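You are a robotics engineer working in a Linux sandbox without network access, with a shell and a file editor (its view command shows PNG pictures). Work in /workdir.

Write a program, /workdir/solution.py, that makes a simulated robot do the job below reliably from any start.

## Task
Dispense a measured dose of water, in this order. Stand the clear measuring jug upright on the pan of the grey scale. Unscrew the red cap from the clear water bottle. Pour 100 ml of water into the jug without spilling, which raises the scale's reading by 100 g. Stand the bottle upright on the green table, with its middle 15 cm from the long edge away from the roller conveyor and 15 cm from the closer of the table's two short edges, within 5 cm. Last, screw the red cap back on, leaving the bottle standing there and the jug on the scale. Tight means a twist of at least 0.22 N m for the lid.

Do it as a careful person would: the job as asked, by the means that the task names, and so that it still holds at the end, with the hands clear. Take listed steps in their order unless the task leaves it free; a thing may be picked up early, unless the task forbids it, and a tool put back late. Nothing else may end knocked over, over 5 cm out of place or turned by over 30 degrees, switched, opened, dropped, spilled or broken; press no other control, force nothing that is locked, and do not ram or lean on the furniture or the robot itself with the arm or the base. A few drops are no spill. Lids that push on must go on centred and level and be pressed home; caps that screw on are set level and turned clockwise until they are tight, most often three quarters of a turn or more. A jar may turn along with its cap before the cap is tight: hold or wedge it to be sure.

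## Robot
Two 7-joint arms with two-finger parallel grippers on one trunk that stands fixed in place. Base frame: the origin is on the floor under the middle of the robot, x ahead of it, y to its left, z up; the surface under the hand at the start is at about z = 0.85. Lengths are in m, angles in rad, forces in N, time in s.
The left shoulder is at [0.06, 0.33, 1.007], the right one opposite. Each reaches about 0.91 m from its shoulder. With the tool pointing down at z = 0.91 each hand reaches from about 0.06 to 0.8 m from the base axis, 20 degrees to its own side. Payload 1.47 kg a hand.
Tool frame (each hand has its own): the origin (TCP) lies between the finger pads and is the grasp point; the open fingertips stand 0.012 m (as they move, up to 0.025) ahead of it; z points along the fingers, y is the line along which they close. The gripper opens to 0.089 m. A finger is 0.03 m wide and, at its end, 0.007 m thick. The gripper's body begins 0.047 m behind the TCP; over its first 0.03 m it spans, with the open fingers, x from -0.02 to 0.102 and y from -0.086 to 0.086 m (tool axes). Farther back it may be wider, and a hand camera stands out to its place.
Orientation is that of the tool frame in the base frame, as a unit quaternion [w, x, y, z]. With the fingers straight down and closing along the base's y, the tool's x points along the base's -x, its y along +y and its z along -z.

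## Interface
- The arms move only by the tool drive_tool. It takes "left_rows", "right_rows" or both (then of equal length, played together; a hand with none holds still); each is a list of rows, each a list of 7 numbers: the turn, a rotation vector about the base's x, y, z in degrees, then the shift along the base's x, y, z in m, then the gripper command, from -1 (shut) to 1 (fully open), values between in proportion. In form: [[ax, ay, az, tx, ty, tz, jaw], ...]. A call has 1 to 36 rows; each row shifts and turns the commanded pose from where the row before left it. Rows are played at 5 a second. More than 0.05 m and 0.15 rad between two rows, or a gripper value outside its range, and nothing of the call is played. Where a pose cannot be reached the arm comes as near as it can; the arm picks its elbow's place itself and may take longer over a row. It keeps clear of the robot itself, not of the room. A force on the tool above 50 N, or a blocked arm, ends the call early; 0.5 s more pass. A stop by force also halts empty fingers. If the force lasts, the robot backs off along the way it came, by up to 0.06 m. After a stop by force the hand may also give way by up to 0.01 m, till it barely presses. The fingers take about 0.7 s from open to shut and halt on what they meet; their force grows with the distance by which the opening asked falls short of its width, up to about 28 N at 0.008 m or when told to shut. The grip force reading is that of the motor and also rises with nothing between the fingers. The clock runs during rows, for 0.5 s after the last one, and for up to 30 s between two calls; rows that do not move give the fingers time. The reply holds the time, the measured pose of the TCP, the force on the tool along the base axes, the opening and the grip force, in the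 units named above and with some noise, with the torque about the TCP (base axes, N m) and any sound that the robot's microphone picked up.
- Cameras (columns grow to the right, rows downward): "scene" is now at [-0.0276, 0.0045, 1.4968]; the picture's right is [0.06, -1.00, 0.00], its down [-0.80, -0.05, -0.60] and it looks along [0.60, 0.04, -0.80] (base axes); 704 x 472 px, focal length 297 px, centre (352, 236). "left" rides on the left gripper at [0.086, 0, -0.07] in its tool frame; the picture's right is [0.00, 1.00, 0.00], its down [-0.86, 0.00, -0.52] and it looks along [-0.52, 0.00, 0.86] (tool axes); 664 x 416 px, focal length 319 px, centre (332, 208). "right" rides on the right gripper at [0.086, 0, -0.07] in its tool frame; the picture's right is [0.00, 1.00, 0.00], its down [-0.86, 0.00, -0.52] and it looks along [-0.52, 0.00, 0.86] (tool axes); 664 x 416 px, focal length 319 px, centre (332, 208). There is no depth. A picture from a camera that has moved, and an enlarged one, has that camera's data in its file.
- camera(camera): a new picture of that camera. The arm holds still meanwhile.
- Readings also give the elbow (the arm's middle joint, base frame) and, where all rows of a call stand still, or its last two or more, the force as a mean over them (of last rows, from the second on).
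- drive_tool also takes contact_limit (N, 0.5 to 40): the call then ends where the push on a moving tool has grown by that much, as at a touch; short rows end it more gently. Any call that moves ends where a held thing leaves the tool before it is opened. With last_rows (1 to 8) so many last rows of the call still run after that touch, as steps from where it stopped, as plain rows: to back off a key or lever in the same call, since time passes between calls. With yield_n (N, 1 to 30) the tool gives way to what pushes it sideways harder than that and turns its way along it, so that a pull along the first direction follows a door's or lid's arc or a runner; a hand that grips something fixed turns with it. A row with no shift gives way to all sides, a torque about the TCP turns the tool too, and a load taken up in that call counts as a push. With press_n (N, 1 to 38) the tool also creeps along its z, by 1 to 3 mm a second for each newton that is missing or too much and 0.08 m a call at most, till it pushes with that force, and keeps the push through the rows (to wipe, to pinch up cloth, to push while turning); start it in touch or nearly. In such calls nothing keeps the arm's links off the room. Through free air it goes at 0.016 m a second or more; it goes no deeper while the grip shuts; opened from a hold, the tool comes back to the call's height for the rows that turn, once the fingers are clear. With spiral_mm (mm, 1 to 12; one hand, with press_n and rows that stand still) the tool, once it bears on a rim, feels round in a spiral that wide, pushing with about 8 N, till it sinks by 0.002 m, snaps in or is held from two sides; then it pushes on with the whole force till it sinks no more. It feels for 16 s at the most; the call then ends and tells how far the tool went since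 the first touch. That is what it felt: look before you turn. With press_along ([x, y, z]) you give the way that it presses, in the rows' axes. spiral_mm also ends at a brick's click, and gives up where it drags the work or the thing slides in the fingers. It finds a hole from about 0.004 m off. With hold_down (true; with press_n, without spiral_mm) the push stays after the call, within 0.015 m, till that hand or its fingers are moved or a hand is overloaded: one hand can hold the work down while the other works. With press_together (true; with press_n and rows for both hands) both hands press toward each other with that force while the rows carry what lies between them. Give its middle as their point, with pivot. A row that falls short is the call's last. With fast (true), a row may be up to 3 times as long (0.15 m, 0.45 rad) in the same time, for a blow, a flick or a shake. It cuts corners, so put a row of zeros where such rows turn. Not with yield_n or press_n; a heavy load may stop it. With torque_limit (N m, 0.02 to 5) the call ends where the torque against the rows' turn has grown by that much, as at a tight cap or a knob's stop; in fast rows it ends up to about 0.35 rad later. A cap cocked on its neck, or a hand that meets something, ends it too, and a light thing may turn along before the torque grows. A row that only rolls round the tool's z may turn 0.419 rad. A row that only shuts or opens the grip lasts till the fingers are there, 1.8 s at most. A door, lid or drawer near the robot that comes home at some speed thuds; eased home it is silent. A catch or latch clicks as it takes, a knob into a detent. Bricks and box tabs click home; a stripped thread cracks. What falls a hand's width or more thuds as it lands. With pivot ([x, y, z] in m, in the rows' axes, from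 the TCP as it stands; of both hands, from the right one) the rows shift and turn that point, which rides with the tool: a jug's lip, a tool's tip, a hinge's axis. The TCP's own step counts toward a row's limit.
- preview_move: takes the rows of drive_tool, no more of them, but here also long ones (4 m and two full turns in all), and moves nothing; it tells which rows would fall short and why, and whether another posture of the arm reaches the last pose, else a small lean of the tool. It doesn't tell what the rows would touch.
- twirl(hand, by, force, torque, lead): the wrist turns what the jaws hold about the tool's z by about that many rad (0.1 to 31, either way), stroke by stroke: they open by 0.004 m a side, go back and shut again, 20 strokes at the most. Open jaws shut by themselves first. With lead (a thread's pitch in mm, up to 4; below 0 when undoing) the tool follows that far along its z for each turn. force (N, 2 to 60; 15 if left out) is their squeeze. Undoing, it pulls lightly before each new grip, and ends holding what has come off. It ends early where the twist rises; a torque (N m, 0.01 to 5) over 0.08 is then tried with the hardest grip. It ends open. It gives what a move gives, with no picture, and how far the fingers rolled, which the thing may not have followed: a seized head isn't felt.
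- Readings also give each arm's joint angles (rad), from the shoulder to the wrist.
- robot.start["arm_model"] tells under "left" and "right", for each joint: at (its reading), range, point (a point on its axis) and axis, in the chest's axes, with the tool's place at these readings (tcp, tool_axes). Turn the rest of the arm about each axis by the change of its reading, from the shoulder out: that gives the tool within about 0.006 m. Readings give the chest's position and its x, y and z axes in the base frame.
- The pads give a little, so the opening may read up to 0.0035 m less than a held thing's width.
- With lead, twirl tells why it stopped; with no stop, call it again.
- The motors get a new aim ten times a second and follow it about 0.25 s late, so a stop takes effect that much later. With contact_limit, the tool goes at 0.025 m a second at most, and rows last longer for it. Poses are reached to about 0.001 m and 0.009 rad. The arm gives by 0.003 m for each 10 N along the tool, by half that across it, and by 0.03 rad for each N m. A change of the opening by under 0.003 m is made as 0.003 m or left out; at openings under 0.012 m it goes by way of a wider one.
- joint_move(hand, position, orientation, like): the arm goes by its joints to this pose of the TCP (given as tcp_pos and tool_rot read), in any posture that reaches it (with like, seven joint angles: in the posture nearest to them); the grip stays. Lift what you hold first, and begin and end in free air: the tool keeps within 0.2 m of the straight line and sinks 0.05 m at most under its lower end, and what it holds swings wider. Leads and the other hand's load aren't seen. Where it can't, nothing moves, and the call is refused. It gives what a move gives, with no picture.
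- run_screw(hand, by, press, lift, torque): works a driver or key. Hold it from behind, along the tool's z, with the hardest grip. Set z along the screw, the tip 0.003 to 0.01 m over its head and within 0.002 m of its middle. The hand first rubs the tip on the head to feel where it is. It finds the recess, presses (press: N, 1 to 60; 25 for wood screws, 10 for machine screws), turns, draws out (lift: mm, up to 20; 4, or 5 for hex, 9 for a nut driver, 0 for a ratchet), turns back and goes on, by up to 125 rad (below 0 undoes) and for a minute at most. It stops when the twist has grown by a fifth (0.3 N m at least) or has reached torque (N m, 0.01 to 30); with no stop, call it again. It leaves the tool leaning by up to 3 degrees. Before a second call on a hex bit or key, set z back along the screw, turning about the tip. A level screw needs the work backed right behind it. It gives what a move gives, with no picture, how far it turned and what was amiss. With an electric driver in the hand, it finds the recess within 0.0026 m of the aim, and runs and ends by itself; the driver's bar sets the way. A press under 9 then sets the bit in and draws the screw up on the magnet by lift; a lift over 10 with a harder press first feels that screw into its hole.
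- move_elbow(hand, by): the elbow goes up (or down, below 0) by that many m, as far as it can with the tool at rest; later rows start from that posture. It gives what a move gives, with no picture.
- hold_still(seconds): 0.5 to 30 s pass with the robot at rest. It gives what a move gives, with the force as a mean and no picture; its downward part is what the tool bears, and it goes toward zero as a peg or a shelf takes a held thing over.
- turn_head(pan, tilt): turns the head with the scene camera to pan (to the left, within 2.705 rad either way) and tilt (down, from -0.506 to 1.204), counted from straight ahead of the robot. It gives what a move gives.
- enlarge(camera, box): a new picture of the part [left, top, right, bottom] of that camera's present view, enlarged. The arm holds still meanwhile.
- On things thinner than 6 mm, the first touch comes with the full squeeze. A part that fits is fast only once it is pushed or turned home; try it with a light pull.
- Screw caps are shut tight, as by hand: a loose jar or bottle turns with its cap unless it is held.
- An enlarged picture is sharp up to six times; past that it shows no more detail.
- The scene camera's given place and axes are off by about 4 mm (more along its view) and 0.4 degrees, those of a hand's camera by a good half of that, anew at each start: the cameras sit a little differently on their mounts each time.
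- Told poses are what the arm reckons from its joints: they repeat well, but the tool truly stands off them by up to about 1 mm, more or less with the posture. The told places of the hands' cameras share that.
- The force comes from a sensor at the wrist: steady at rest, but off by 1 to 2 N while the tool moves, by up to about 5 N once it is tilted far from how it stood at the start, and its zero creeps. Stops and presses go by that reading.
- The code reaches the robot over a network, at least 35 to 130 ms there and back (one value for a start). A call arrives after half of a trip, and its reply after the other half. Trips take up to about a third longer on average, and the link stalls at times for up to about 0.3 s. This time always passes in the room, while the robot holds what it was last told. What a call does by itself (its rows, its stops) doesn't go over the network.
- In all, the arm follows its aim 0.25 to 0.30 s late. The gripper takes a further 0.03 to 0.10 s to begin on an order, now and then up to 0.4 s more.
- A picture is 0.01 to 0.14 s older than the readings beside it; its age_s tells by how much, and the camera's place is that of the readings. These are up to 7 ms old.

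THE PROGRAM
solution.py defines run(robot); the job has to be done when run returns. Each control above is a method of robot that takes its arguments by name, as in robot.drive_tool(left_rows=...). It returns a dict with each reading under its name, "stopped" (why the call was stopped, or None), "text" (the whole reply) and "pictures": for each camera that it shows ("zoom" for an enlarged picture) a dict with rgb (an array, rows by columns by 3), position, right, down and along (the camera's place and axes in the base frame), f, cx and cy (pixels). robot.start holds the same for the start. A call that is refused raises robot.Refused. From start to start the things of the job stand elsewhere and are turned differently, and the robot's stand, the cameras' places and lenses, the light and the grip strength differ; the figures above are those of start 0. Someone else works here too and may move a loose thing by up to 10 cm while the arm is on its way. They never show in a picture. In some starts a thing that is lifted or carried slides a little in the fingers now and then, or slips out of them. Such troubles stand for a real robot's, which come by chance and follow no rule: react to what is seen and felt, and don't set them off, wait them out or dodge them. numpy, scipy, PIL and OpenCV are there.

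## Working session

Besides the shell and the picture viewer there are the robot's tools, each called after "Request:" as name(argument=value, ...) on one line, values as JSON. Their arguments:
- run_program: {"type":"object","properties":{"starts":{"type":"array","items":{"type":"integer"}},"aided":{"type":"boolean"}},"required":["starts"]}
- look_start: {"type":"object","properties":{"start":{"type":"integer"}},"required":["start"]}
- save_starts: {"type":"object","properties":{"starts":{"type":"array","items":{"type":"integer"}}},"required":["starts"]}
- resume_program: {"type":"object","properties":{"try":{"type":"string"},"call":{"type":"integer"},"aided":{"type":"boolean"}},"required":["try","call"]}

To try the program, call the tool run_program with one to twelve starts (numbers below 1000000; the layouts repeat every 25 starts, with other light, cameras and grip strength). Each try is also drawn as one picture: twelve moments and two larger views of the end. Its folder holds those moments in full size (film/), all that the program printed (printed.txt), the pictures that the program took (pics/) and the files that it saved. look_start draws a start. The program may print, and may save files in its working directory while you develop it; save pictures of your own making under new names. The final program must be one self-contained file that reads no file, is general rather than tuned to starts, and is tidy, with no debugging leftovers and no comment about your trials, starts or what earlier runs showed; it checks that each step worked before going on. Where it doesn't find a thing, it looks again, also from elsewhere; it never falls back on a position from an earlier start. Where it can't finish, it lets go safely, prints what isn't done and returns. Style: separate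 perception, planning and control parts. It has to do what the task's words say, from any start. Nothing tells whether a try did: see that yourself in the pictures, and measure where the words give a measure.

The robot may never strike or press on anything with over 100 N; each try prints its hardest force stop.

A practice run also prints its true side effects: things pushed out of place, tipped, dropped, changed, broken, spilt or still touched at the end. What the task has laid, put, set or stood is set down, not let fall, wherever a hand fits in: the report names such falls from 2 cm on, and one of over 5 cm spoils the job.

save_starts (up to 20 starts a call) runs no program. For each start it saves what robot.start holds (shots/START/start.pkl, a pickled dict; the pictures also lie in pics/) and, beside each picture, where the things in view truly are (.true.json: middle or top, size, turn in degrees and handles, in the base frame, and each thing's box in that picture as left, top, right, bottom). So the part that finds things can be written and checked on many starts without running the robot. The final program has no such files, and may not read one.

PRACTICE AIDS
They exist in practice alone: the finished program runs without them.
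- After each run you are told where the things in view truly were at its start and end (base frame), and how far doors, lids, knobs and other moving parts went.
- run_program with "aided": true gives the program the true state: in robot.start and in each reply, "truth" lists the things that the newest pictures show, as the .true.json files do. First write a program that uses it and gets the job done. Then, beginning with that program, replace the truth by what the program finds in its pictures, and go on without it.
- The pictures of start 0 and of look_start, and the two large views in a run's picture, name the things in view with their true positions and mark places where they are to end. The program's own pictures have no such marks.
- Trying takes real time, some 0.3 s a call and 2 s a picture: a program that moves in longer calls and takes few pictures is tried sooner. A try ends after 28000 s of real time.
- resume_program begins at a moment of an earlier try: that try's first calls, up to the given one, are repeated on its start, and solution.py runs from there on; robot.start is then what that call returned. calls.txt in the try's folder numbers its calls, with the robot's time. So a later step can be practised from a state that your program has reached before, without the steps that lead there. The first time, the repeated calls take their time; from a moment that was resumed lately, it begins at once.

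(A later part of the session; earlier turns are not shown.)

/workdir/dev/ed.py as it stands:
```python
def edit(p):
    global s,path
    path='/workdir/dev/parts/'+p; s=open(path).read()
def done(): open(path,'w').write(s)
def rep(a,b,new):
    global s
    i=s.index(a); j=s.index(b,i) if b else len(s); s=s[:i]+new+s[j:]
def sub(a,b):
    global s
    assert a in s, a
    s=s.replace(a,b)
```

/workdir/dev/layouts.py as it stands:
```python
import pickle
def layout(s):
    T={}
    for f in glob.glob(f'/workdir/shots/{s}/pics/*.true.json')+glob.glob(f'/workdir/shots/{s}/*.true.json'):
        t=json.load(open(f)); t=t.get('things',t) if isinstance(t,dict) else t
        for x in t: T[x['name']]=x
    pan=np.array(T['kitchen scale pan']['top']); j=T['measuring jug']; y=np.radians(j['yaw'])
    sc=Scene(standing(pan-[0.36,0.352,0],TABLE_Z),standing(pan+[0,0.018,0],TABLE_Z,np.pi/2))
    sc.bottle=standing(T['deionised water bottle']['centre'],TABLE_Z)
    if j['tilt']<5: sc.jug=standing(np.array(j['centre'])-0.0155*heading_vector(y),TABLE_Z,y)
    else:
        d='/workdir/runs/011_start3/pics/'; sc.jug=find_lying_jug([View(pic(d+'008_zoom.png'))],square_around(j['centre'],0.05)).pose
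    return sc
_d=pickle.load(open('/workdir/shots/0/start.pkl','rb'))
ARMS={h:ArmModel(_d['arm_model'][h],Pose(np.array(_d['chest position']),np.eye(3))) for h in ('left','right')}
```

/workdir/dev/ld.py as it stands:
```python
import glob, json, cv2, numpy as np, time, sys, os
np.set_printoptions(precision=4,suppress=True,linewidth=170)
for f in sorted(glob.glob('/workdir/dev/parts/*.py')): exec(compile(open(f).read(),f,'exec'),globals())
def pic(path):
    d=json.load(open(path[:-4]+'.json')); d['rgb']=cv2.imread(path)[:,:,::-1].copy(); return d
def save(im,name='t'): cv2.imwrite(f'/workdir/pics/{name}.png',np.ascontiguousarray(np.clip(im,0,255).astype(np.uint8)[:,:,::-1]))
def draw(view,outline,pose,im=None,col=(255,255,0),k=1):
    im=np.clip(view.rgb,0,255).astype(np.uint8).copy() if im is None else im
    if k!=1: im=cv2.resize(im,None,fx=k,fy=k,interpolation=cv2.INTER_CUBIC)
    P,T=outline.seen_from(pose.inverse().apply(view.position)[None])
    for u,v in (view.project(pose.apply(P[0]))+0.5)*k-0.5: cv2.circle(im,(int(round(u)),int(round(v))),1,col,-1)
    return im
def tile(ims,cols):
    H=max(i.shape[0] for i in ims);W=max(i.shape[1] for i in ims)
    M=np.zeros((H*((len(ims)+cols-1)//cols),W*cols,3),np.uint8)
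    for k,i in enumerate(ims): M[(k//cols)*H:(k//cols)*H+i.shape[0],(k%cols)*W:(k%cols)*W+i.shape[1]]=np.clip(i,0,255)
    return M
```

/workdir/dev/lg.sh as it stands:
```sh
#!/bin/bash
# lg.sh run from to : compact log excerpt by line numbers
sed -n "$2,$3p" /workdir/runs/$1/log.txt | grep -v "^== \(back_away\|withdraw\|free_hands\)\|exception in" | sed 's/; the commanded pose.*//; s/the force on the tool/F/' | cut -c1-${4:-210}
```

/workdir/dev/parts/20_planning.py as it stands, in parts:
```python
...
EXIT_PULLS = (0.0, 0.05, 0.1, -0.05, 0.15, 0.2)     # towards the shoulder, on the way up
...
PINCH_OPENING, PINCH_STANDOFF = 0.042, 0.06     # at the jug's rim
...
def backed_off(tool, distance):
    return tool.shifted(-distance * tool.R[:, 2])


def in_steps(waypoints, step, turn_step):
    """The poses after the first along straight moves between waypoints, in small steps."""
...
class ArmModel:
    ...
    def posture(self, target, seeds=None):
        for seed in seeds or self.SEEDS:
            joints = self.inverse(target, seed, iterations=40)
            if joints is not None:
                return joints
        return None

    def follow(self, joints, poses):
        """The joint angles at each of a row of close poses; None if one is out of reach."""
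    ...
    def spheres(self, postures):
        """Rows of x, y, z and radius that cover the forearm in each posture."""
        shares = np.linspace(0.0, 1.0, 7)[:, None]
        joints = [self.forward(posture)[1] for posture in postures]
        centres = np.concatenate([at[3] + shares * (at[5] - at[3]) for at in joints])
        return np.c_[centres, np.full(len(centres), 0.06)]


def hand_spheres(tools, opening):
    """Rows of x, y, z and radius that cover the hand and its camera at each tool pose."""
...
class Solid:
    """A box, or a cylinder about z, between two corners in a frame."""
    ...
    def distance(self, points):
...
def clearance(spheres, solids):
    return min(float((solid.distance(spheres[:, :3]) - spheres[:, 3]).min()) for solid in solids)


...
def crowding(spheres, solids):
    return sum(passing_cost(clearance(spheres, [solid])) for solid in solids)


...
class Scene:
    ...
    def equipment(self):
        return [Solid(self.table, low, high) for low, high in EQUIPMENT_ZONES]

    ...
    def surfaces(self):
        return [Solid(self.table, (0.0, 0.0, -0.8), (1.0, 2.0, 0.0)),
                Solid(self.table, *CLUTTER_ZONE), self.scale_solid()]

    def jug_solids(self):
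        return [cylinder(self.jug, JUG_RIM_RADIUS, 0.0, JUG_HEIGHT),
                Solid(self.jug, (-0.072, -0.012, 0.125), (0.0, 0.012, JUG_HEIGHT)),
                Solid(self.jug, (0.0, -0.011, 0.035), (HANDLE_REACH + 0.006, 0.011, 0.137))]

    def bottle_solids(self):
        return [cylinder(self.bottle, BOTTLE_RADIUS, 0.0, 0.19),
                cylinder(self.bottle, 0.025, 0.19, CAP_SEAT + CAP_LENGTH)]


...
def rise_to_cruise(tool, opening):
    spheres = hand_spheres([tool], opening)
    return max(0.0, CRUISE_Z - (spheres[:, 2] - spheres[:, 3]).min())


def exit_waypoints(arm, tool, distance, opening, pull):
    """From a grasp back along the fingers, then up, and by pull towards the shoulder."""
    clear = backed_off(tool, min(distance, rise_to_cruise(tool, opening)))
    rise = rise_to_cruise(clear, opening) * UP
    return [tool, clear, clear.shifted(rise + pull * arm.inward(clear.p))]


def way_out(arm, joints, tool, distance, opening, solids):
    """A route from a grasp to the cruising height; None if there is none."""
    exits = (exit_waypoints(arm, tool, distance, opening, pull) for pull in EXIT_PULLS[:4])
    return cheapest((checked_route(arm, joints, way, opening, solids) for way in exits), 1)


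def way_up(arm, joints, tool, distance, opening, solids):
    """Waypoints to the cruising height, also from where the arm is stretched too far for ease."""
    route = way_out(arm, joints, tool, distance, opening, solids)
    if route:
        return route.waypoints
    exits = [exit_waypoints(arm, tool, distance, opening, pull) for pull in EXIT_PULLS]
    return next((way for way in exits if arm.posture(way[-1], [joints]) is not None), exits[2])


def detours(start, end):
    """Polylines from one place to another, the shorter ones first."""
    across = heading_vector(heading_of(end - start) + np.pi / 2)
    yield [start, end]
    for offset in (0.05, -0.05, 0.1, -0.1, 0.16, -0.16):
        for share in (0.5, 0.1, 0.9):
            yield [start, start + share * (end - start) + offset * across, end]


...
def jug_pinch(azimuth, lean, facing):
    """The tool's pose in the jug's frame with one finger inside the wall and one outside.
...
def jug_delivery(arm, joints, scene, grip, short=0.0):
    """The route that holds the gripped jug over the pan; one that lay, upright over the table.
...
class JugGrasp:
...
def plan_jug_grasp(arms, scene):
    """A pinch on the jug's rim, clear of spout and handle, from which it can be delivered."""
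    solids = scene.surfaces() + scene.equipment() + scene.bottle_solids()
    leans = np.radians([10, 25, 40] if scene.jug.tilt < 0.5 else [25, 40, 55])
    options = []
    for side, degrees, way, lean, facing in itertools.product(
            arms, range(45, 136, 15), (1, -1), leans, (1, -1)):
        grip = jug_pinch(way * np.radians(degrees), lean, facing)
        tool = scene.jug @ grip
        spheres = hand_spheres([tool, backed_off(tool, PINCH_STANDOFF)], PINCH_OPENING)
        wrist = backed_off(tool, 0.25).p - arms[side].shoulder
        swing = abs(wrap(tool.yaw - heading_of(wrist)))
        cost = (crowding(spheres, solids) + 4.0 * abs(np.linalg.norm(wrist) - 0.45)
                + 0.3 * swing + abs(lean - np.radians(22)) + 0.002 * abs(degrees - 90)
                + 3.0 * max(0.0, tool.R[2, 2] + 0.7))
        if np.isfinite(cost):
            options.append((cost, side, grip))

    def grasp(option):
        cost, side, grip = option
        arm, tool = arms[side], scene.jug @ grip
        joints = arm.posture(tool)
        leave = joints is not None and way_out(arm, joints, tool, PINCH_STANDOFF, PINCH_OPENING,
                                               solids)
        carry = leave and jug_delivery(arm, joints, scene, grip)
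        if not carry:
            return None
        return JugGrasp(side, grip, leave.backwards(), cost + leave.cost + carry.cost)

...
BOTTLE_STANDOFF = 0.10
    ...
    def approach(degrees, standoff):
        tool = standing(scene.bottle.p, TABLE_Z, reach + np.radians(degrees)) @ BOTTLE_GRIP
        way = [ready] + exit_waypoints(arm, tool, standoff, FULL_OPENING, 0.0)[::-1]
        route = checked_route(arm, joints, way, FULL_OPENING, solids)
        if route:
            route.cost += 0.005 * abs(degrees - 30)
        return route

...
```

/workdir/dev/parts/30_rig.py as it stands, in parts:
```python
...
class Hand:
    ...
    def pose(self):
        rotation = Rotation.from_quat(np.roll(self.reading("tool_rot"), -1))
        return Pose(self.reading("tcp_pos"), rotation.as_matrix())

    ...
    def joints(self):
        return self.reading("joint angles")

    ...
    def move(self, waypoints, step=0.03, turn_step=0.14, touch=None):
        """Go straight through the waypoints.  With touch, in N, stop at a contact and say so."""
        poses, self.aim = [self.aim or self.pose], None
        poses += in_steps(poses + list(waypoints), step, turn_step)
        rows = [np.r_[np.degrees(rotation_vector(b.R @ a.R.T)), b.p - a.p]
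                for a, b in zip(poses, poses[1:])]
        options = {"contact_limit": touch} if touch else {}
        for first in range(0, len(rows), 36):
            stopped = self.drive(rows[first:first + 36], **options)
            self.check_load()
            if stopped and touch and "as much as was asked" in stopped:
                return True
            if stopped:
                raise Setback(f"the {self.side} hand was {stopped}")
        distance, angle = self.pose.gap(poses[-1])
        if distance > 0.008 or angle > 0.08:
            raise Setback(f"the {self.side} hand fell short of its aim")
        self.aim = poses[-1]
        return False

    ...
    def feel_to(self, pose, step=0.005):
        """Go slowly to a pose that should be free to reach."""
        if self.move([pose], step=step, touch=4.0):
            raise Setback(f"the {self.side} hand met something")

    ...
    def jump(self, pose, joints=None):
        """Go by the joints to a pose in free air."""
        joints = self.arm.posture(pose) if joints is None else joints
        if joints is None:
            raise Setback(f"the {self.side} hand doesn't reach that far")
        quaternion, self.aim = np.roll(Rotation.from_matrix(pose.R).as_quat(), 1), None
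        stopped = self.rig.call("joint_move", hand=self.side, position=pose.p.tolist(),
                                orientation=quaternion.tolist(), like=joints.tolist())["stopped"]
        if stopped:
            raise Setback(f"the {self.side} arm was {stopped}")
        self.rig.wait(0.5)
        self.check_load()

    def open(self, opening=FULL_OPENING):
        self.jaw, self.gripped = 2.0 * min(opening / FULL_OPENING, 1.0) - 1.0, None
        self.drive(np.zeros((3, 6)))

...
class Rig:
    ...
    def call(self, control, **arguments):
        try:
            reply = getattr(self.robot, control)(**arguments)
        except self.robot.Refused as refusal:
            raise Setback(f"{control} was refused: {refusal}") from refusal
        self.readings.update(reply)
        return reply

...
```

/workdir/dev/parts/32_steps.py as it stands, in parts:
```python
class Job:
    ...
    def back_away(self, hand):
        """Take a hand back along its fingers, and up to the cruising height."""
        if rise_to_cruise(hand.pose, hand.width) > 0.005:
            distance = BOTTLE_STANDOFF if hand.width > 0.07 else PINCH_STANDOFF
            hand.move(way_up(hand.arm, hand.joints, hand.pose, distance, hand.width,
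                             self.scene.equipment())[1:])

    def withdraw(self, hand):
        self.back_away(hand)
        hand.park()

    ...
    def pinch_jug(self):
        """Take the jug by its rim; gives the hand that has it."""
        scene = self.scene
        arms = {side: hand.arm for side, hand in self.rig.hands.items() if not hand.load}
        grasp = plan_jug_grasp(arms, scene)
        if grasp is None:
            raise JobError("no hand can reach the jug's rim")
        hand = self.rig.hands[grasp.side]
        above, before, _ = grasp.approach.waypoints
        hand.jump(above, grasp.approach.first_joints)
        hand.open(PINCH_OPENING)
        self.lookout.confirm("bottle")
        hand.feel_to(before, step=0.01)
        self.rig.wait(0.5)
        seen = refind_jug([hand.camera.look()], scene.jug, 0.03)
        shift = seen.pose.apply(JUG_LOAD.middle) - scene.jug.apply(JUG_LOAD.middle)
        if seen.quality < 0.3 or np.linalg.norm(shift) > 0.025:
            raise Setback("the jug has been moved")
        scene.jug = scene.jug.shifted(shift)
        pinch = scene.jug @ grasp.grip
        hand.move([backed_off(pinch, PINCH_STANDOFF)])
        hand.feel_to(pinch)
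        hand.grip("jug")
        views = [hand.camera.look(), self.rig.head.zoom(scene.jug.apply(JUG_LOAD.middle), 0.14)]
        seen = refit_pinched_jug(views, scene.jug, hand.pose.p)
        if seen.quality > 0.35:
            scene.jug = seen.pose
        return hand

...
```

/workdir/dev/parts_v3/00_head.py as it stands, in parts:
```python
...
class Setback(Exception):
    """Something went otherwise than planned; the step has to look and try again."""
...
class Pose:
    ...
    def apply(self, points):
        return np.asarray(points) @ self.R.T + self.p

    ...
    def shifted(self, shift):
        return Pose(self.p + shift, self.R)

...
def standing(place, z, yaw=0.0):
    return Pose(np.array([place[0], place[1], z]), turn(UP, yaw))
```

```bash
cd /workdir; grep -c REFUSED runs/0[123]*/log.txt | grep -v ":0"; grep -h -B3 REFUSED runs/0[123]*/log.txt | grep -v truth | cut -c1-150 | head -30; grep -h "joint_move hand" runs/0[23]*/log.txt | wc -l
cat > /tmp/e.py <<'EOF'
exec(open('/workdir/dev/ed.py').read())
edit('20_planning.py')
sub('''    leans = np.radians([10, 25, 40] if scene.jug.tilt < 0.5 else [25, 40, 55])
''','''    is_upright = scene.jug.tilt < 0.5
    leans = np.radians([10, 25, 40] if is_upright else [25, 40, 55])
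    standoff = PINCH_STANDOFF if is_upright else 0.09      # to come down well before its mouth
''')
sub('backed_off(tool, PINCH_STANDOFF)], PINCH_OPENING)','backed_off(tool, standoff)], PINCH_OPENING)')
sub('''way_out(arm, joints, tool, PINCH_STANDOFF, PINCH_OPENING,
                                               solids)
        carry''','''way_out(arm, joints, tool, standoff, PINCH_OPENING, solids)
        carry''')
done()
edit('32_steps.py')
sub('''        pinch = scene.jug @ grasp.grip
        hand.move([backed_off(pinch, PINCH_STANDOFF)])
        hand.feel_to(pinch)
''','''        hand.feel_to(before.shifted(shift))
        hand.feel_to(scene.jug @ grasp.grip)
''')
done()
EOF
python /tmp/e.py; python dev/t13.py
```

```text
runs/012_start2/log.txt:1
runs/013_start1/log.txt:1
runs/030_start203/log.txt:1
    find_capped_bottle -> [ 0.4575 -0.28    0.85  ]
== sight_neck -> ([ 0.4565 -0.283   0.85  ], [0.0009 0.003  0.    ])
== unscrew
57 drive_tool REFUSED drive_tool was refused: row 1 steps farther than a row can; nothing moved
--
77 t=140.8 drive_tool right_rows=2 | [0.387, -0.1927, 1.2142] q[2.5, -1.1, -0.7, 1.5, -0.9, 2.4, -3.0] F[-0.2, 0.6, 0.0] T[-0.09, -0.03, 0.0] w0.0341
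== pour
== watch_scale
78 joint_move REFUSED joint_move was refused: it found no way there; nothing moved
--
== hold_bottle
112 t=None enlarge camera=scene box=[297, 147, 418, 268]
    find_bottle -> [ 0.4404 -0.0151  0.85  ]
113 joint_move REFUSED joint_move was refused: it found no way there; nothing moved
695
3 mid [0.52 0.17] mouth -135 left 2s cost 8.4 az -45 lean 40 pitch 43 [ 0.7 -0.   0.2  2.3 -0.9  1.2 -1.3]
0 mid [0.28 0.09] mouth -176 right 1s cost 1.4 az -45 lean 40 pitch 43 [ 0.8  0.   0.7  2.3 -1.2  0.9 -0.7]
1 mid [0.4  0.23] mouth 52 left 1s cost 1.1 az -60 lean 55 pitch 48 [ 0.2 -0.  -0.4  2.3  0.8  1.2  0.1]
2 mid [0.41 0.14] mouth -19 right 1s cost 1.9 az 60 lean 55 pitch 48 [0.5 0.6 0.1 1.4 0.7 1.2 0.4]
3 mid [0.52 0.17] mouth -62 right 2s cost 4.2 az 75 lean 25 pitch 23 [0.4 0.7 0.2 1.5 1.3 1.  0.2]
4 mid [0.42 0.17] mouth -122 left 1s cost 1.6 az -45 lean 40 pitch 43 [ 0.8 -0.1  0.3  2.3 -0.6  1.5 -1.1]
5 mid [0.37 0.17] mouth 88 left 2s cost 2.1 az -45 lean 55 pitch 56 [ 0.3 -0.4 -0.3  2.7  0.7  0.7  0.9]
6 mid [0.44 0.17] mouth 76 left 1s cost 1.2 az -60 lean 40 pitch 38 [ 0.3 -0.  -0.4  2.3  1.1  1.1  0.2]
7 mid [0.58 0.26] mouth -61 left 1s cost 1.9 az 60 lean 55 pitch 48 [ 0.5  0.6 -0.1  1.4 -0.7  1.4 -0.2]
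8 mid [0.38 0.06] mouth -63 right 1s cost 1.6 az 45 lean 55 pitch 56 [0.5 0.1 0.  2.1 0.8 0.8 0.9]
9 mid [0.43 0.26] mouth 59 left 2s cost 3.7 az 135 lean 40 pitch 18 [ 0.3  0.2 -0.8  2.3  1.2  1.7 -0.8]
10 mid [0.51 0.22] mouth 114 left 4s cost 4.1 az 90 lean 40 pitch 23 [ 0.1  0.3 -0.5  2.1  1.   1.8  1.9]
11 mid [0.39 0.24] mouth -111 left 1s cost 1.6 az -45 lean 40 pitch 43 [ 0.7 -0.2  0.2  2.4 -0.5  1.5 -1. ]
12 mid [0.43 0.17] mouth 143 right 2s cost 2.4 az 135 lean 55 pitch 19 [ 0.8  0.4  0.5  2.  -1.8  1.   0.6]
13 mid [0.47 0.2 ] mouth 152 right 2s cost 2.5 az 135 lean 40 pitch 18 [ 1.   0.5  0.4  1.8 -1.8  1.1  0.5]
14 mid [0.49 0.15] mouth 38 left 1s cost 2.0 az 45 lean 55 pitch 56 [ 0.3  0.5 -0.2  1.6  0.3  1.7  0.8]
15 mid [0.48 0.17] mouth 123 left 2s cost 3.1 az -75 lean 40 pitch 31 [ 1.5 -0.9 -1.1  2.9  0.8 -0.7  0.7]
16 mid [0.38 0.05] mouth 71 left 1s cost 1.2 az -45 lean 40 pitch 43 [ 0.4  0.  -0.1  2.3  1.   1.   0.6]
17 mid [0.36 0.1 ] mouth -2 left 3s cost 1.8 az 45 lean 55 pitch 56 [ 0.5  0.4 -0.   1.7  0.   1.7  0.6]
18 mid [0.4  0.25] mouth 92 left 5s cost 3.9 az 90 lean 40 pitch 23 [ 0.1  0.3 -0.5  2.   0.6  2.   1.7]
19 mid [0.43 0.11] mouth 26 left 1s cost 1.4 az -60 lean 55 pitch 48 [ 0.3  0.3 -0.1  1.9  0.8  1.3  0. ]
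20 mid [0.41 0.13] mouth -85 left 1s cost 1.4 az 60 lean 55 pitch 48 [ 0.7  0.2  0.2  1.9 -0.8  1.3 -0. ]
21 mid [0.39 0.21] mouth -109 left 1s cost 1.5 az -45 lean 40 pitch 43 [ 0.7 -0.   0.2  2.3 -0.5  1.6 -1. ]
22 mid [0.56 0.24] mouth 135 left 4s cost 2.2 az 60 lean 55 pitch 48 [ 0.3 -0.1 -0.4  2.3  0.8  1.1  2. ]
23 mid [0.4  0.07] mouth 151 right 1s cost 1.9 az 45 lean 55 pitch 56 [ 0.9  0.3  0.4  1.9 -0.6  1.4 -1.3]
24 mid [0.44 0.15] mouth 164 right 1s cost 1.6 az -75 lean 55 pitch 38 [ 0.7  0.2  0.4  2.1 -1.6  0.5 -0.1]
```

```bash
cd /workdir; grep -n "truth bottle" runs/030_start228/log.txt; n=$(grep -n "truth bottle" runs/030_start228/log.txt | sed -n 2p | cut -d: -f1); dev/lg.sh 030_start228 $((n-8)) $((n+2)); cat > dev/t37.py <<'EOF'
exec(open('/workdir/dev/ld.py').read()); exec(open('/workdir/dev/layouts.py').read())
sc=layout(3)
sc.jug=sc.jug.shifted(np.array([0.558,0.218,0.8985])-sc.jug.p)
g=plan_jug_grasp(ARMS,sc); arm=ARMS[g.side]
print(g.side,g.cost,g.approach.cost,[w.p for w in g.approach.waypoints])
way=g.approach.waypoints[::-1]
poses=[way[0]]+in_steps(way,0.03,0.2); qs=arm.follow(g.approach.last_joints,poses)
names=['table','clutter','scale','eq1','eq2','body','neck']
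for n,s in zip(names,sc.surfaces()+sc.equipment()+sc.bottle_solids()):
    print(n,'hand %.3f arm %.3f'%(clearance(hand_spheres(poses,PINCH_OPENING),[s]),clearance(arm.spheres(qs),[s])))
for p in poses: 
    S=hand_spheres([p],PINCH_OPENING); d=np.min([s.distance(S[:,:3]) for s in sc.bottle_solids()],axis=0)-S[:,3]; print(p.p,d.argmin(),d.min().round(3))
EOF
python dev/t37.py
```

```text
5:      truth bottle [0.441, -0.013, 0.971] -136.0 0 
48:      truth bottle [0.441, -0.013, 0.971] -135.0 0 
78:      truth bottle [0.44, -0.013, 0.971] -135.0 0 
19 t=39.6 drive_tool right_rows=3 | [0.2803, -0.4597, 1.2705] q[-0.0, -0.5, -0.3, 1.6, -0.1, 2.1, 1.2] F[0.1, -0.2, -0.3] T[0.02, 0.01, 0.0] w0.0889
20 t=41.1 drive_tool left_rows=3 | [0.415, 0.1282, 0.9814] q[0.7, -0.0, 0.2, 2.2, -0.8, 1.4, -1.3] F[-0.6, -0.1, 0.3] T[-0.03, -0.04, -0.06] w0.0616
21 t=43.5 drive_tool left_rows=9 | [0.3913, 0.0907, 1.2005] q[0.8, -0.0, 0.3, 1.6, -0.8, 1.9, -1.6] F[-0.5, 0.1, 0.3] T[-0.04, -0.03, -0.05] w0.0616
      truth bottle [0.441, -0.013, 0.971] -135.0 0 
      truth cap [0.441, -0.013, 1.085] -135.0 0 
22 t=47.5 joint_move hand=left | [0.2802, 0.4602, 1.2703] q[-0.0, -0.5, -0.3, 1.6, -0.1, 2.1, 1.3] F[0.2, -0.1, 0.1] T[0.01, 0.03, 0.0] w0.0616
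left 6.501239224711574 2.262757510565178 [array([0.3906, 0.1079, 1.1993]), array([0.3906, 0.1079, 0.9862]), array([0.4269, 0.1631, 0.9251])]
table hand 0.046 arm 0.219
clutter hand 0.115 arm 0.276
scale hand 0.113 arm 0.312
eq1 hand 0.379 arm 0.483
eq2 hand 0.285 arm 0.414
body hand 0.010 arm 0.096
neck hand 0.023 arm 0.086
[0.4269 0.1631 0.9251] 2 0.027
[0.4148 0.1447 0.9455] 13 0.029
[0.4027 0.1263 0.9658] 13 0.017
[0.3906 0.1079 0.9862] 13 0.01
[0.3906 0.1079 1.0128] 13 0.01
[0.3906 0.1079 1.0395] 13 0.022
[0.3906 0.1079 1.0661] 13 0.023
[0.3906 0.1079 1.0927] 13 0.03
[0.3906 0.1079 1.1194] 13 0.048
[0.3906 0.1079 1.146 ] 13 0.07
[0.3906 0.1079 1.1726] 12 0.092
[0.3906 0.1079 1.1993] 11 0.11
```

```bash
cd /workdir; cat > dev/t38.py <<'EOF'
exec(open('/workdir/dev/ld.py').read()); exec(open('/workdir/dev/layouts.py').read())
sc=layout(3)
sc.jug=sc.jug.shifted(np.array([0.558,0.218,0.8985])-sc.jug.p)
solids = sc.surfaces() + sc.equipment() + sc.bottle_solids()
for side,deg,way,lean,facing in itertools.product(ARMS,range(30,151,15),(1,-1),(25,40,55),(1,-1)):
    grip=jug_pinch(way*np.radians(deg),np.radians(lean),facing); tool=sc.jug@grip; arm=ARMS[side]
    sp=hand_spheres([tool,backed_off(tool,0.09)],PINCH_OPENING)
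    if not np.isfinite(crowding(sp,solids)): continue
    q=arm.posture(tool)
    if q is None: print(side,way*deg,lean,facing,'no posture'); continue
    lv=way_out(arm,q,tool,0.09,PINCH_OPENING,solids)
    if not lv: print(side,way*deg,lean,facing,'no way out'); continue
    c=jug_delivery(arm,q,sc,grip)
    poses=[tool]+in_steps(lv.waypoints,0.03,0.2)
    print(side,way*deg,lean,facing,'pitch %.0f'%np.degrees(np.arcsin(-tool.R[2,2])),'bottle %.3f'%clearance(hand_spheres(poses,PINCH_OPENING),sc.bottle_solids()),'table %.3f'%clearance(sp,sc.surfaces()),'leave %.1f'%lv.cost,c and round(c.cost,1))
EOF
python dev/t38.py
```

```text
left -30 40 1 pitch 44 bottle 0.036 table 0.028 leave 0.4 1.0
left -30 55 1 pitch 59 bottle 0.036 table 0.039 leave 0.0 0.5
left -45 25 1 pitch 29 bottle 0.022 table 0.015 leave 2.0 1.9
left -45 40 1 pitch 43 bottle 0.010 table 0.046 leave 2.3 1.2
left -60 25 1 pitch 27 bottle 0.004 table 0.036 leave 2.9 2.3
left -75 25 -1 pitch -10 bottle 0.028 table 0.017 leave 1.7 1.6
left -90 25 -1 pitch -4 bottle 0.008 table 0.034 leave 1.7 2.8
left -90 40 -1 pitch -11 bottle 0.033 table 0.017 leave 1.2 1.1
left -105 40 -1 pitch -2 bottle 0.016 table 0.044 leave 1.2 1.8
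left -105 55 -1 no way out
left -120 55 -1 no way out
left -135 55 -1 pitch 19 bottle 0.014 table 0.071 leave 1.8 2.0
right -30 40 1 no way out
right -30 55 1 no way out
right -45 25 1 pitch 29 bottle 0.022 table 0.015 leave 3.2 3.1
right -45 40 1 no way out
right -60 25 1 pitch 27 bottle 0.004 table 0.036 leave 2.9 None
right -75 25 -1 no posture
right -90 25 -1 no way out
right -90 40 -1 no way out
right -105 40 -1 no way out
right -105 55 -1 no way out
right -120 55 -1 no way out
right -135 55 -1 no way out
```

```bash
cd /workdir; sed -i 's/range(30,151,15)/(35,37,40)/' dev/t38.py; python dev/t38.py | grep left; cat >> dev/t38.py <<'EOF'
# fingertip box against the handle
def finger_points(opening):
    P=[]
    for s in (1,-1):
        for x in (-0.015,0,0.015):
            for z in np.linspace(-0.03,0.022,14):
                for t in (0,0.007): P.append((x,s*(opening/2+t),z))
        for x in np.linspace(-0.015,0.015,11):
            for t in (0,0.007): P.append((x,s*(opening/2+t),0.022))
    return np.array(P)
h=Solid(standing((0,0),0),(0.057,-0.011,0.035),(0.101,0.011,0.1355))
for deg in (30,35,37,40,45):
    print(deg,[round(min(h.distance(jug_pinch(-np.radians(deg),np.radians(l),1).apply(finger_points(o))).min() for o in (0.042,0.005)),4) for l in (10,25,40,55)])
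EOF
python dev/t38.py | tail -5
```

```text
left -35 40 1 pitch 44 bottle 0.027 table 0.034 leave 0.5 0.7
left -35 55 1 pitch 59 bottle 0.025 table 0.042 leave 0.6 0.5
left -37 25 1 pitch 29 bottle 0.031 table 0.005 leave 2.0 2.5
left -37 40 1 pitch 44 bottle 0.024 table 0.036 leave 0.7 0.7
left -37 55 1 pitch 58 bottle 0.021 table 0.043 leave 1.0 0.5
left -40 25 1 pitch 29 bottle 0.028 table 0.009 leave 2.0 2.3
left -40 40 1 pitch 44 bottle 0.019 table 0.040 leave 1.2 0.7
left -40 55 1 pitch 58 bottle 0.014 table 0.045 leave 1.7 0.7
30 [np.float64(0.0014), np.float64(-0.0021), np.float64(-0.0039), np.float64(-0.0)]
35 [np.float64(0.0052), np.float64(0.0009), np.float64(-0.0012), np.float64(0.0026)]
37 [np.float64(0.0069), np.float64(0.0026), np.float64(0.0008), np.float64(0.0041)]
40 [np.float64(0.0097), np.float64(0.0056), np.float64(0.0039), np.float64(0.0066)]
45 [np.float64(0.0142), np.float64(0.01), np.float64(0.007), np.float64(0.0093)]
```

```bash
cd /workdir; cat > /tmp/e.py <<'EOF'
exec(open('/workdir/dev/ed.py').read())
edit('20_planning.py')
rep('def way_up','def detours','''def way_up(arm, joints, tool, opening, scene):
    """Waypoints to the cruising height from anywhere: straight up, or else back first."""
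    distance = BOTTLE_STANDOFF if opening > 0.07 else PINCH_STANDOFF
    things = scene.jug_solids() + scene.bottle_solids()
    route = (way_out(arm, joints, tool, 0.0, opening, scene.equipment() + things)
             or way_out(arm, joints, tool, distance, opening, scene.equipment()))
    if route:
        return route.waypoints
    exits = [exit_waypoints(arm, tool, distance, opening, pull) for pull in EXIT_PULLS]
    return next((way for way in exits if arm.posture(way[-1], [joints]) is not None), exits[2])


''')
done()
edit('32_steps.py')
rep('''        """Take a hand back along its fingers''','''
    def withdraw''','''        if rise_to_cruise(hand.pose, hand.width) > 0.005:
            hand.move(way_up(hand.arm, hand.joints, hand.pose, hand.width, self.scene)[1:])
''')
done()
edit('30_rig.py')
rep('''        quaternion, self.aim = np.roll''','''        if stopped:
            raise Setback(f"the {self.side} arm was''','''        quaternion = np.roll(Rotation.from_matrix(pose.R).as_quat(), 1)
        request = {"hand": self.side, "position": pose.p.tolist(),
                   "orientation": quaternion.tolist(), "like": joints.tolist()}
        try:
            stopped = self.rig.call("joint_move", **request)["stopped"]
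        except Setback:         # from part of the way there, it may find the rest
            self.move([self.pose.shifted(0.25 * (pose.p - self.pose.p))])
            stopped = self.rig.call("joint_move", **request)["stopped"]
        self.aim = None
''')
done()
EOF
python /tmp/e.py; dev/build.sh dev
```

```text
2246 solution.py
```

Request:
run_program(starts=[153,228,278,303,328,353], aided=true)

```text
start 153: the program ran to its end; ended at 551 s after 345 calls; force stops 0; side effects: none; picture: runs/031_start153/film.png
truly, at the start (base frame, m): measuring jug middle [0.497, 0.176, 0.898], turned 137.0 degrees; kitchen scale pan top [0.65, 0.002, 0.868], turned 180.0 degrees; deionised water bottle middle [0.441, -0.013, 0.971], turned -136.0 degrees; deburring table top [0.45, 0.13, 0.85], turned 180.0 degrees; lid middle [0.441, -0.013, 1.085], turned -136.0 degrees; kitchen scale tare button middle [0.595, 0.106, 0.869], slid to -0.0 (shut 0.0, open 0.002)
truly, at the end (base frame, m): measuring jug middle [0.644, 0.0, 0.94], turned -146.0 degrees; kitchen scale pan top [0.65, 0.002, 0.868], turned 180.0 degrees; deionised water bottle middle [0.448, -0.195, 0.971], turned -149.0 degrees; deburring table top [0.45, 0.13, 0.85], turned 180.0 degrees; lid middle [0.448, -0.195, 1.086], turned 116.0 degrees
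truly, parts that move: kitchen scale tare button slides from 0 (shut) to 2 (open) mm: -0 at the start, -0 to -0 on the way, -0 at the end; abrasive disc turns from 0 (shut) to 360 (open) degrees: 0 at the start, 0 to 0 on the way, 0 at the end; deburrer switch turns from 0 (shut) to 60 (open) degrees: 0 at the start, 0 to 0 on the way, 0 at the end
Poured 99 g.
All steps are done.

start 228: the program ran to its end; ended at 571 s after 366 calls; force stops 0; side effects: none; picture: runs/031_start228/film.png
truly, at the start (base frame, m): measuring jug middle [0.497, 0.176, 0.898], turned 137.0 degrees; kitchen scale pan top [0.65, 0.002, 0.868], turned 180.0 degrees; deionised water bottle middle [0.441, -0.013, 0.971], turned -136.0 degrees; deburring table top [0.45, 0.13, 0.85], turned 180.0 degrees; lid middle [0.441, -0.013, 1.085], turned -136.0 degrees
truly, at the end (base frame, m): measuring jug middle [0.654, -0.003, 0.94], turned -148.0 degrees; kitchen scale pan top [0.65, 0.002, 0.868], turned 180.0 degrees; deionised water bottle middle [0.451, -0.202, 0.971], turned -159.0 degrees; deburring table top [0.45, 0.13, 0.85], turned 180.0 degrees; lid middle [0.451, -0.202, 1.086], turned 119.0 degrees
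truly, parts that move: kitchen scale tare button slides from 0 (shut) to 2 (open) mm: -0 at the start, -0 to -0 on the way, -0 at the end; abrasive disc turns from 0 (shut) to 360 (open) degrees: 0 at the start, 0 to 0 on the way, 0 at the end; deburrer switch turns from 0 (shut) to 60 (open) degrees: 0 at the start, 0 to 0 on the way, 0 at the end
Trying again: the jug has been moved.
Poured 99 g.
All steps are done.

start 278: the program ran to its end; ended at 546 s after 347 calls; force stops 0; side effects: none; picture: runs/031_start278/film.png
truly, at the start (base frame, m): measuring jug middle [0.497, 0.176, 0.898], turned 137.0 degrees; kitchen scale pan top [0.65, 0.002, 0.868], turned 180.0 degrees; deionised water bottle middle [0.441, -0.013, 0.971], turned -136.0 degrees; deburring table top [0.45, 0.13, 0.85], turned 180.0 degrees; lid middle [0.441, -0.013, 1.085], turned -136.0 degrees; kitchen scale tare button middle [0.595, 0.106, 0.869], slid to -0.0 (shut 0.0, open 0.002); silver tube sample middle [0.491, 0.398, 0.87], turned -83.0 degrees
truly, at the end (base frame, m): measuring jug middle [0.656, -0.007, 0.94], turned -50.0 degrees; kitchen scale pan top [0.65, 0.002, 0.868], turned 180.0 degrees; deionised water bottle middle [0.44, -0.2, 0.971], turned -160.0 degrees; deburring table top [0.45, 0.13, 0.85], turned 180.0 degrees; lid middle [0.44, -0.2, 1.086], turned 119.0 degrees
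truly, parts that move: kitchen scale tare button slides from 0 (shut) to 2 (open) mm: -0 at the start, -0 to -0 on the way, -0 at the end; abrasive disc turns from 0 (shut) to 360 (open) degrees: 0 at the start, 0 to 0 on the way, 0 at the end; deburrer switch turns from 0 (shut) to 60 (open) degrees: 0 at the start, 0 to 0 on the way, 0 at the end
Poured 100 g.
All steps are done.

start 303: the program ran to its end; ended at 594 s after 353 calls; force stops 0; side effects: none; picture: runs/031_start303/film.png
truly, at the start (base frame, m): measuring jug middle [0.497, 0.176, 0.898], turned 137.0 degrees; kitchen scale pan top [0.65, 0.002, 0.868], turned 180.0 degrees; deionised water bottle middle [0.441, -0.013, 0.971], turned -136.0 degrees; deburring table top [0.45, 0.13, 0.85], turned 180.0 degrees; lid middle [0.441, -0.013, 1.085], turned -136.0 degrees
truly, at the end (base frame, m): measuring jug middle [0.674, -0.008, 0.94], turned -50.0 degrees; kitchen scale pan top [0.65, 0.002, 0.868], turned 180.0 degrees; deionised water bottle middle [0.449, -0.2, 0.971], turned -149.0 degrees; deburring table top [0.45, 0.13, 0.85], turned 180.0 degrees; lid middle [0.449, -0.2, 1.086], turned 116.0 degrees
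truly, parts that move: kitchen scale tare button slides from 0 (shut) to 2 (open) mm: -0 at the start, -0 to -0 on the way, -0 at the end; abrasive disc turns from 0 (shut) to 360 (open) degrees: 0 at the start, 0 to 0 on the way, 0 at the end; deburrer switch turns from 0 (shut) to 60 (open) degrees: 0 at the start, 0 to 0 on the way, 0 at the end
Trying again: the jug has been moved.
Poured 100 g.
All steps are done.

start 328: the program ran to its end; ended at 575 s after 368 calls; force stops 0; side effects: none; picture: runs/031_start328/film.png
truly, at the start (base frame, m): measuring jug middle [0.497, 0.176, 0.898], turned 137.0 degrees; kitchen scale pan top [0.65, 0.002, 0.868], turned 180.0 degrees; deionised water bottle middle [0.441, -0.013, 0.971], turned -136.0 degrees; deburring table top [0.45, 0.13, 0.85], turned 180.0 degrees; lid middle [0.441, -0.013, 1.085], turned -136.0 degrees
truly, at the end (base frame, m): measuring jug middle [0.657, -0.011, 0.94], turned -45.0 degrees; kitchen scale pan top [0.65, 0.002, 0.868], turned 180.0 degrees; deionised water bottle middle [0.437, -0.198, 0.971], turned -159.0 degrees; deburring table top [0.45, 0.13, 0.85], turned 180.0 degrees; lid middle [0.437, -0.198, 1.086], turned 118.0 degrees
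truly, parts that move: kitchen scale tare button slides from 0 (shut) to 2 (open) mm: -0 at the start, -0 to -0 on the way, -0 at the end; abrasive disc turns from 0 (shut) to 360 (open) degrees: 0 at the start, 0 to 0 on the way, 0 at the end; deburrer switch turns from 0 (shut) to 60 (open) degrees: 0 at the start, 0 to 0 on the way, 0 at the end
Poured 99 g.
All steps are done.

start 353: the program ran to its end; ended at 573 s after 358 calls; force stops 0; side effects: none; picture: runs/031_start353/film.png
truly, at the start (base frame, m): measuring jug middle [0.497, 0.176, 0.898], turned 137.0 degrees; kitchen scale pan top [0.65, 0.002, 0.868], turned 180.0 degrees; deionised water bottle middle [0.441, -0.013, 0.971], turned -136.0 degrees; deburring table top [0.45, 0.13, 0.85], turned 180.0 degrees; lid middle [0.441, -0.013, 1.085], turned -136.0 degrees; kitchen scale tare button middle [0.595, 0.106, 0.869], slid to -0.0 (shut 0.0, open 0.002)
truly, at the end (base frame, m): measuring jug middle [0.668, -0.012, 0.94], turned -42.0 degrees; kitchen scale pan top [0.65, 0.002, 0.868], turned 180.0 degrees; deionised water bottle middle [0.437, -0.209, 0.971], turned -160.0 degrees; deburring table top [0.45, 0.13, 0.85], turned 180.0 degrees; lid middle [0.437, -0.209, 1.086], turned 113.0 degrees
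truly, parts that move: kitchen scale tare button slides from 0 (shut) to 2 (open) mm: -0 at the start, -0 to -0 on the way, -0 at the end; abrasive disc turns from 0 (shut) to 360 (open) degrees: 0 at the start, 0 to 0 on the way, 0 at the end; deburrer switch turns from 0 (shut) to 60 (open) degrees: 0 at the start, 0 to 0 on the way, 0 at the end
Poured 99 g.
All steps are done.
```

```bash
cd /workdir; ls; ls dev dev/parts; wc -l dev/parts/*.py; cat dev/build.sh
```

```text
__pycache__
dev
pics
runs
shots
solution.py
start0
dev:
armlib.py
build.sh
capl.sh
devlog.py
e1.py
e2.py
e3.py
e4.py
e5.py
e6.py
ed.py
explib.py
hooks.py
inhand.py
kin.py
layouts.py
ld.py
lg.sh
mont.py
parts
parts_v1
parts_v2
parts_v3
pour.py
resume.py
slides.py
t1.py
t10.py
t11.py
t12.py
t13.py
t2.py
t20.py
t21.py
t22.py
t3.py
t30.py
t31.py
t32.py
t33.py
t34.py
t35.py
t36.py
t37.py
t38.py
t4.py
t5.py
t6.py
t7.py
t8.py
t9.py
vis.py
x1.py
x2.py
x3.py
x4.py
x5.py
x6.py

dev/parts:
00_head.py
10_perception.py
11_red.py
12_display.py
20_planning.py
21_doser.py
30_rig.py
31_lookout.py
32_steps.py
  131 dev/parts/00_head.py
  354 dev/parts/10_perception.py
  162 dev/parts/11_red.py
   73 dev/parts/12_display.py
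  624 dev/parts/20_planning.py
   35 dev/parts/21_doser.py
  237 dev/parts/30_rig.py
   94 dev/parts/31_lookout.py
  470 dev/parts/32_steps.py
 2180 total
#!/bin/bash
# build.sh [dev]
cd /workdir; cat dev/parts/*.py > solution.py; [ "$1" = dev ] && cat dev/devlog.py >> solution.py
python -m py_compile solution.py && wc -l solution.py
```

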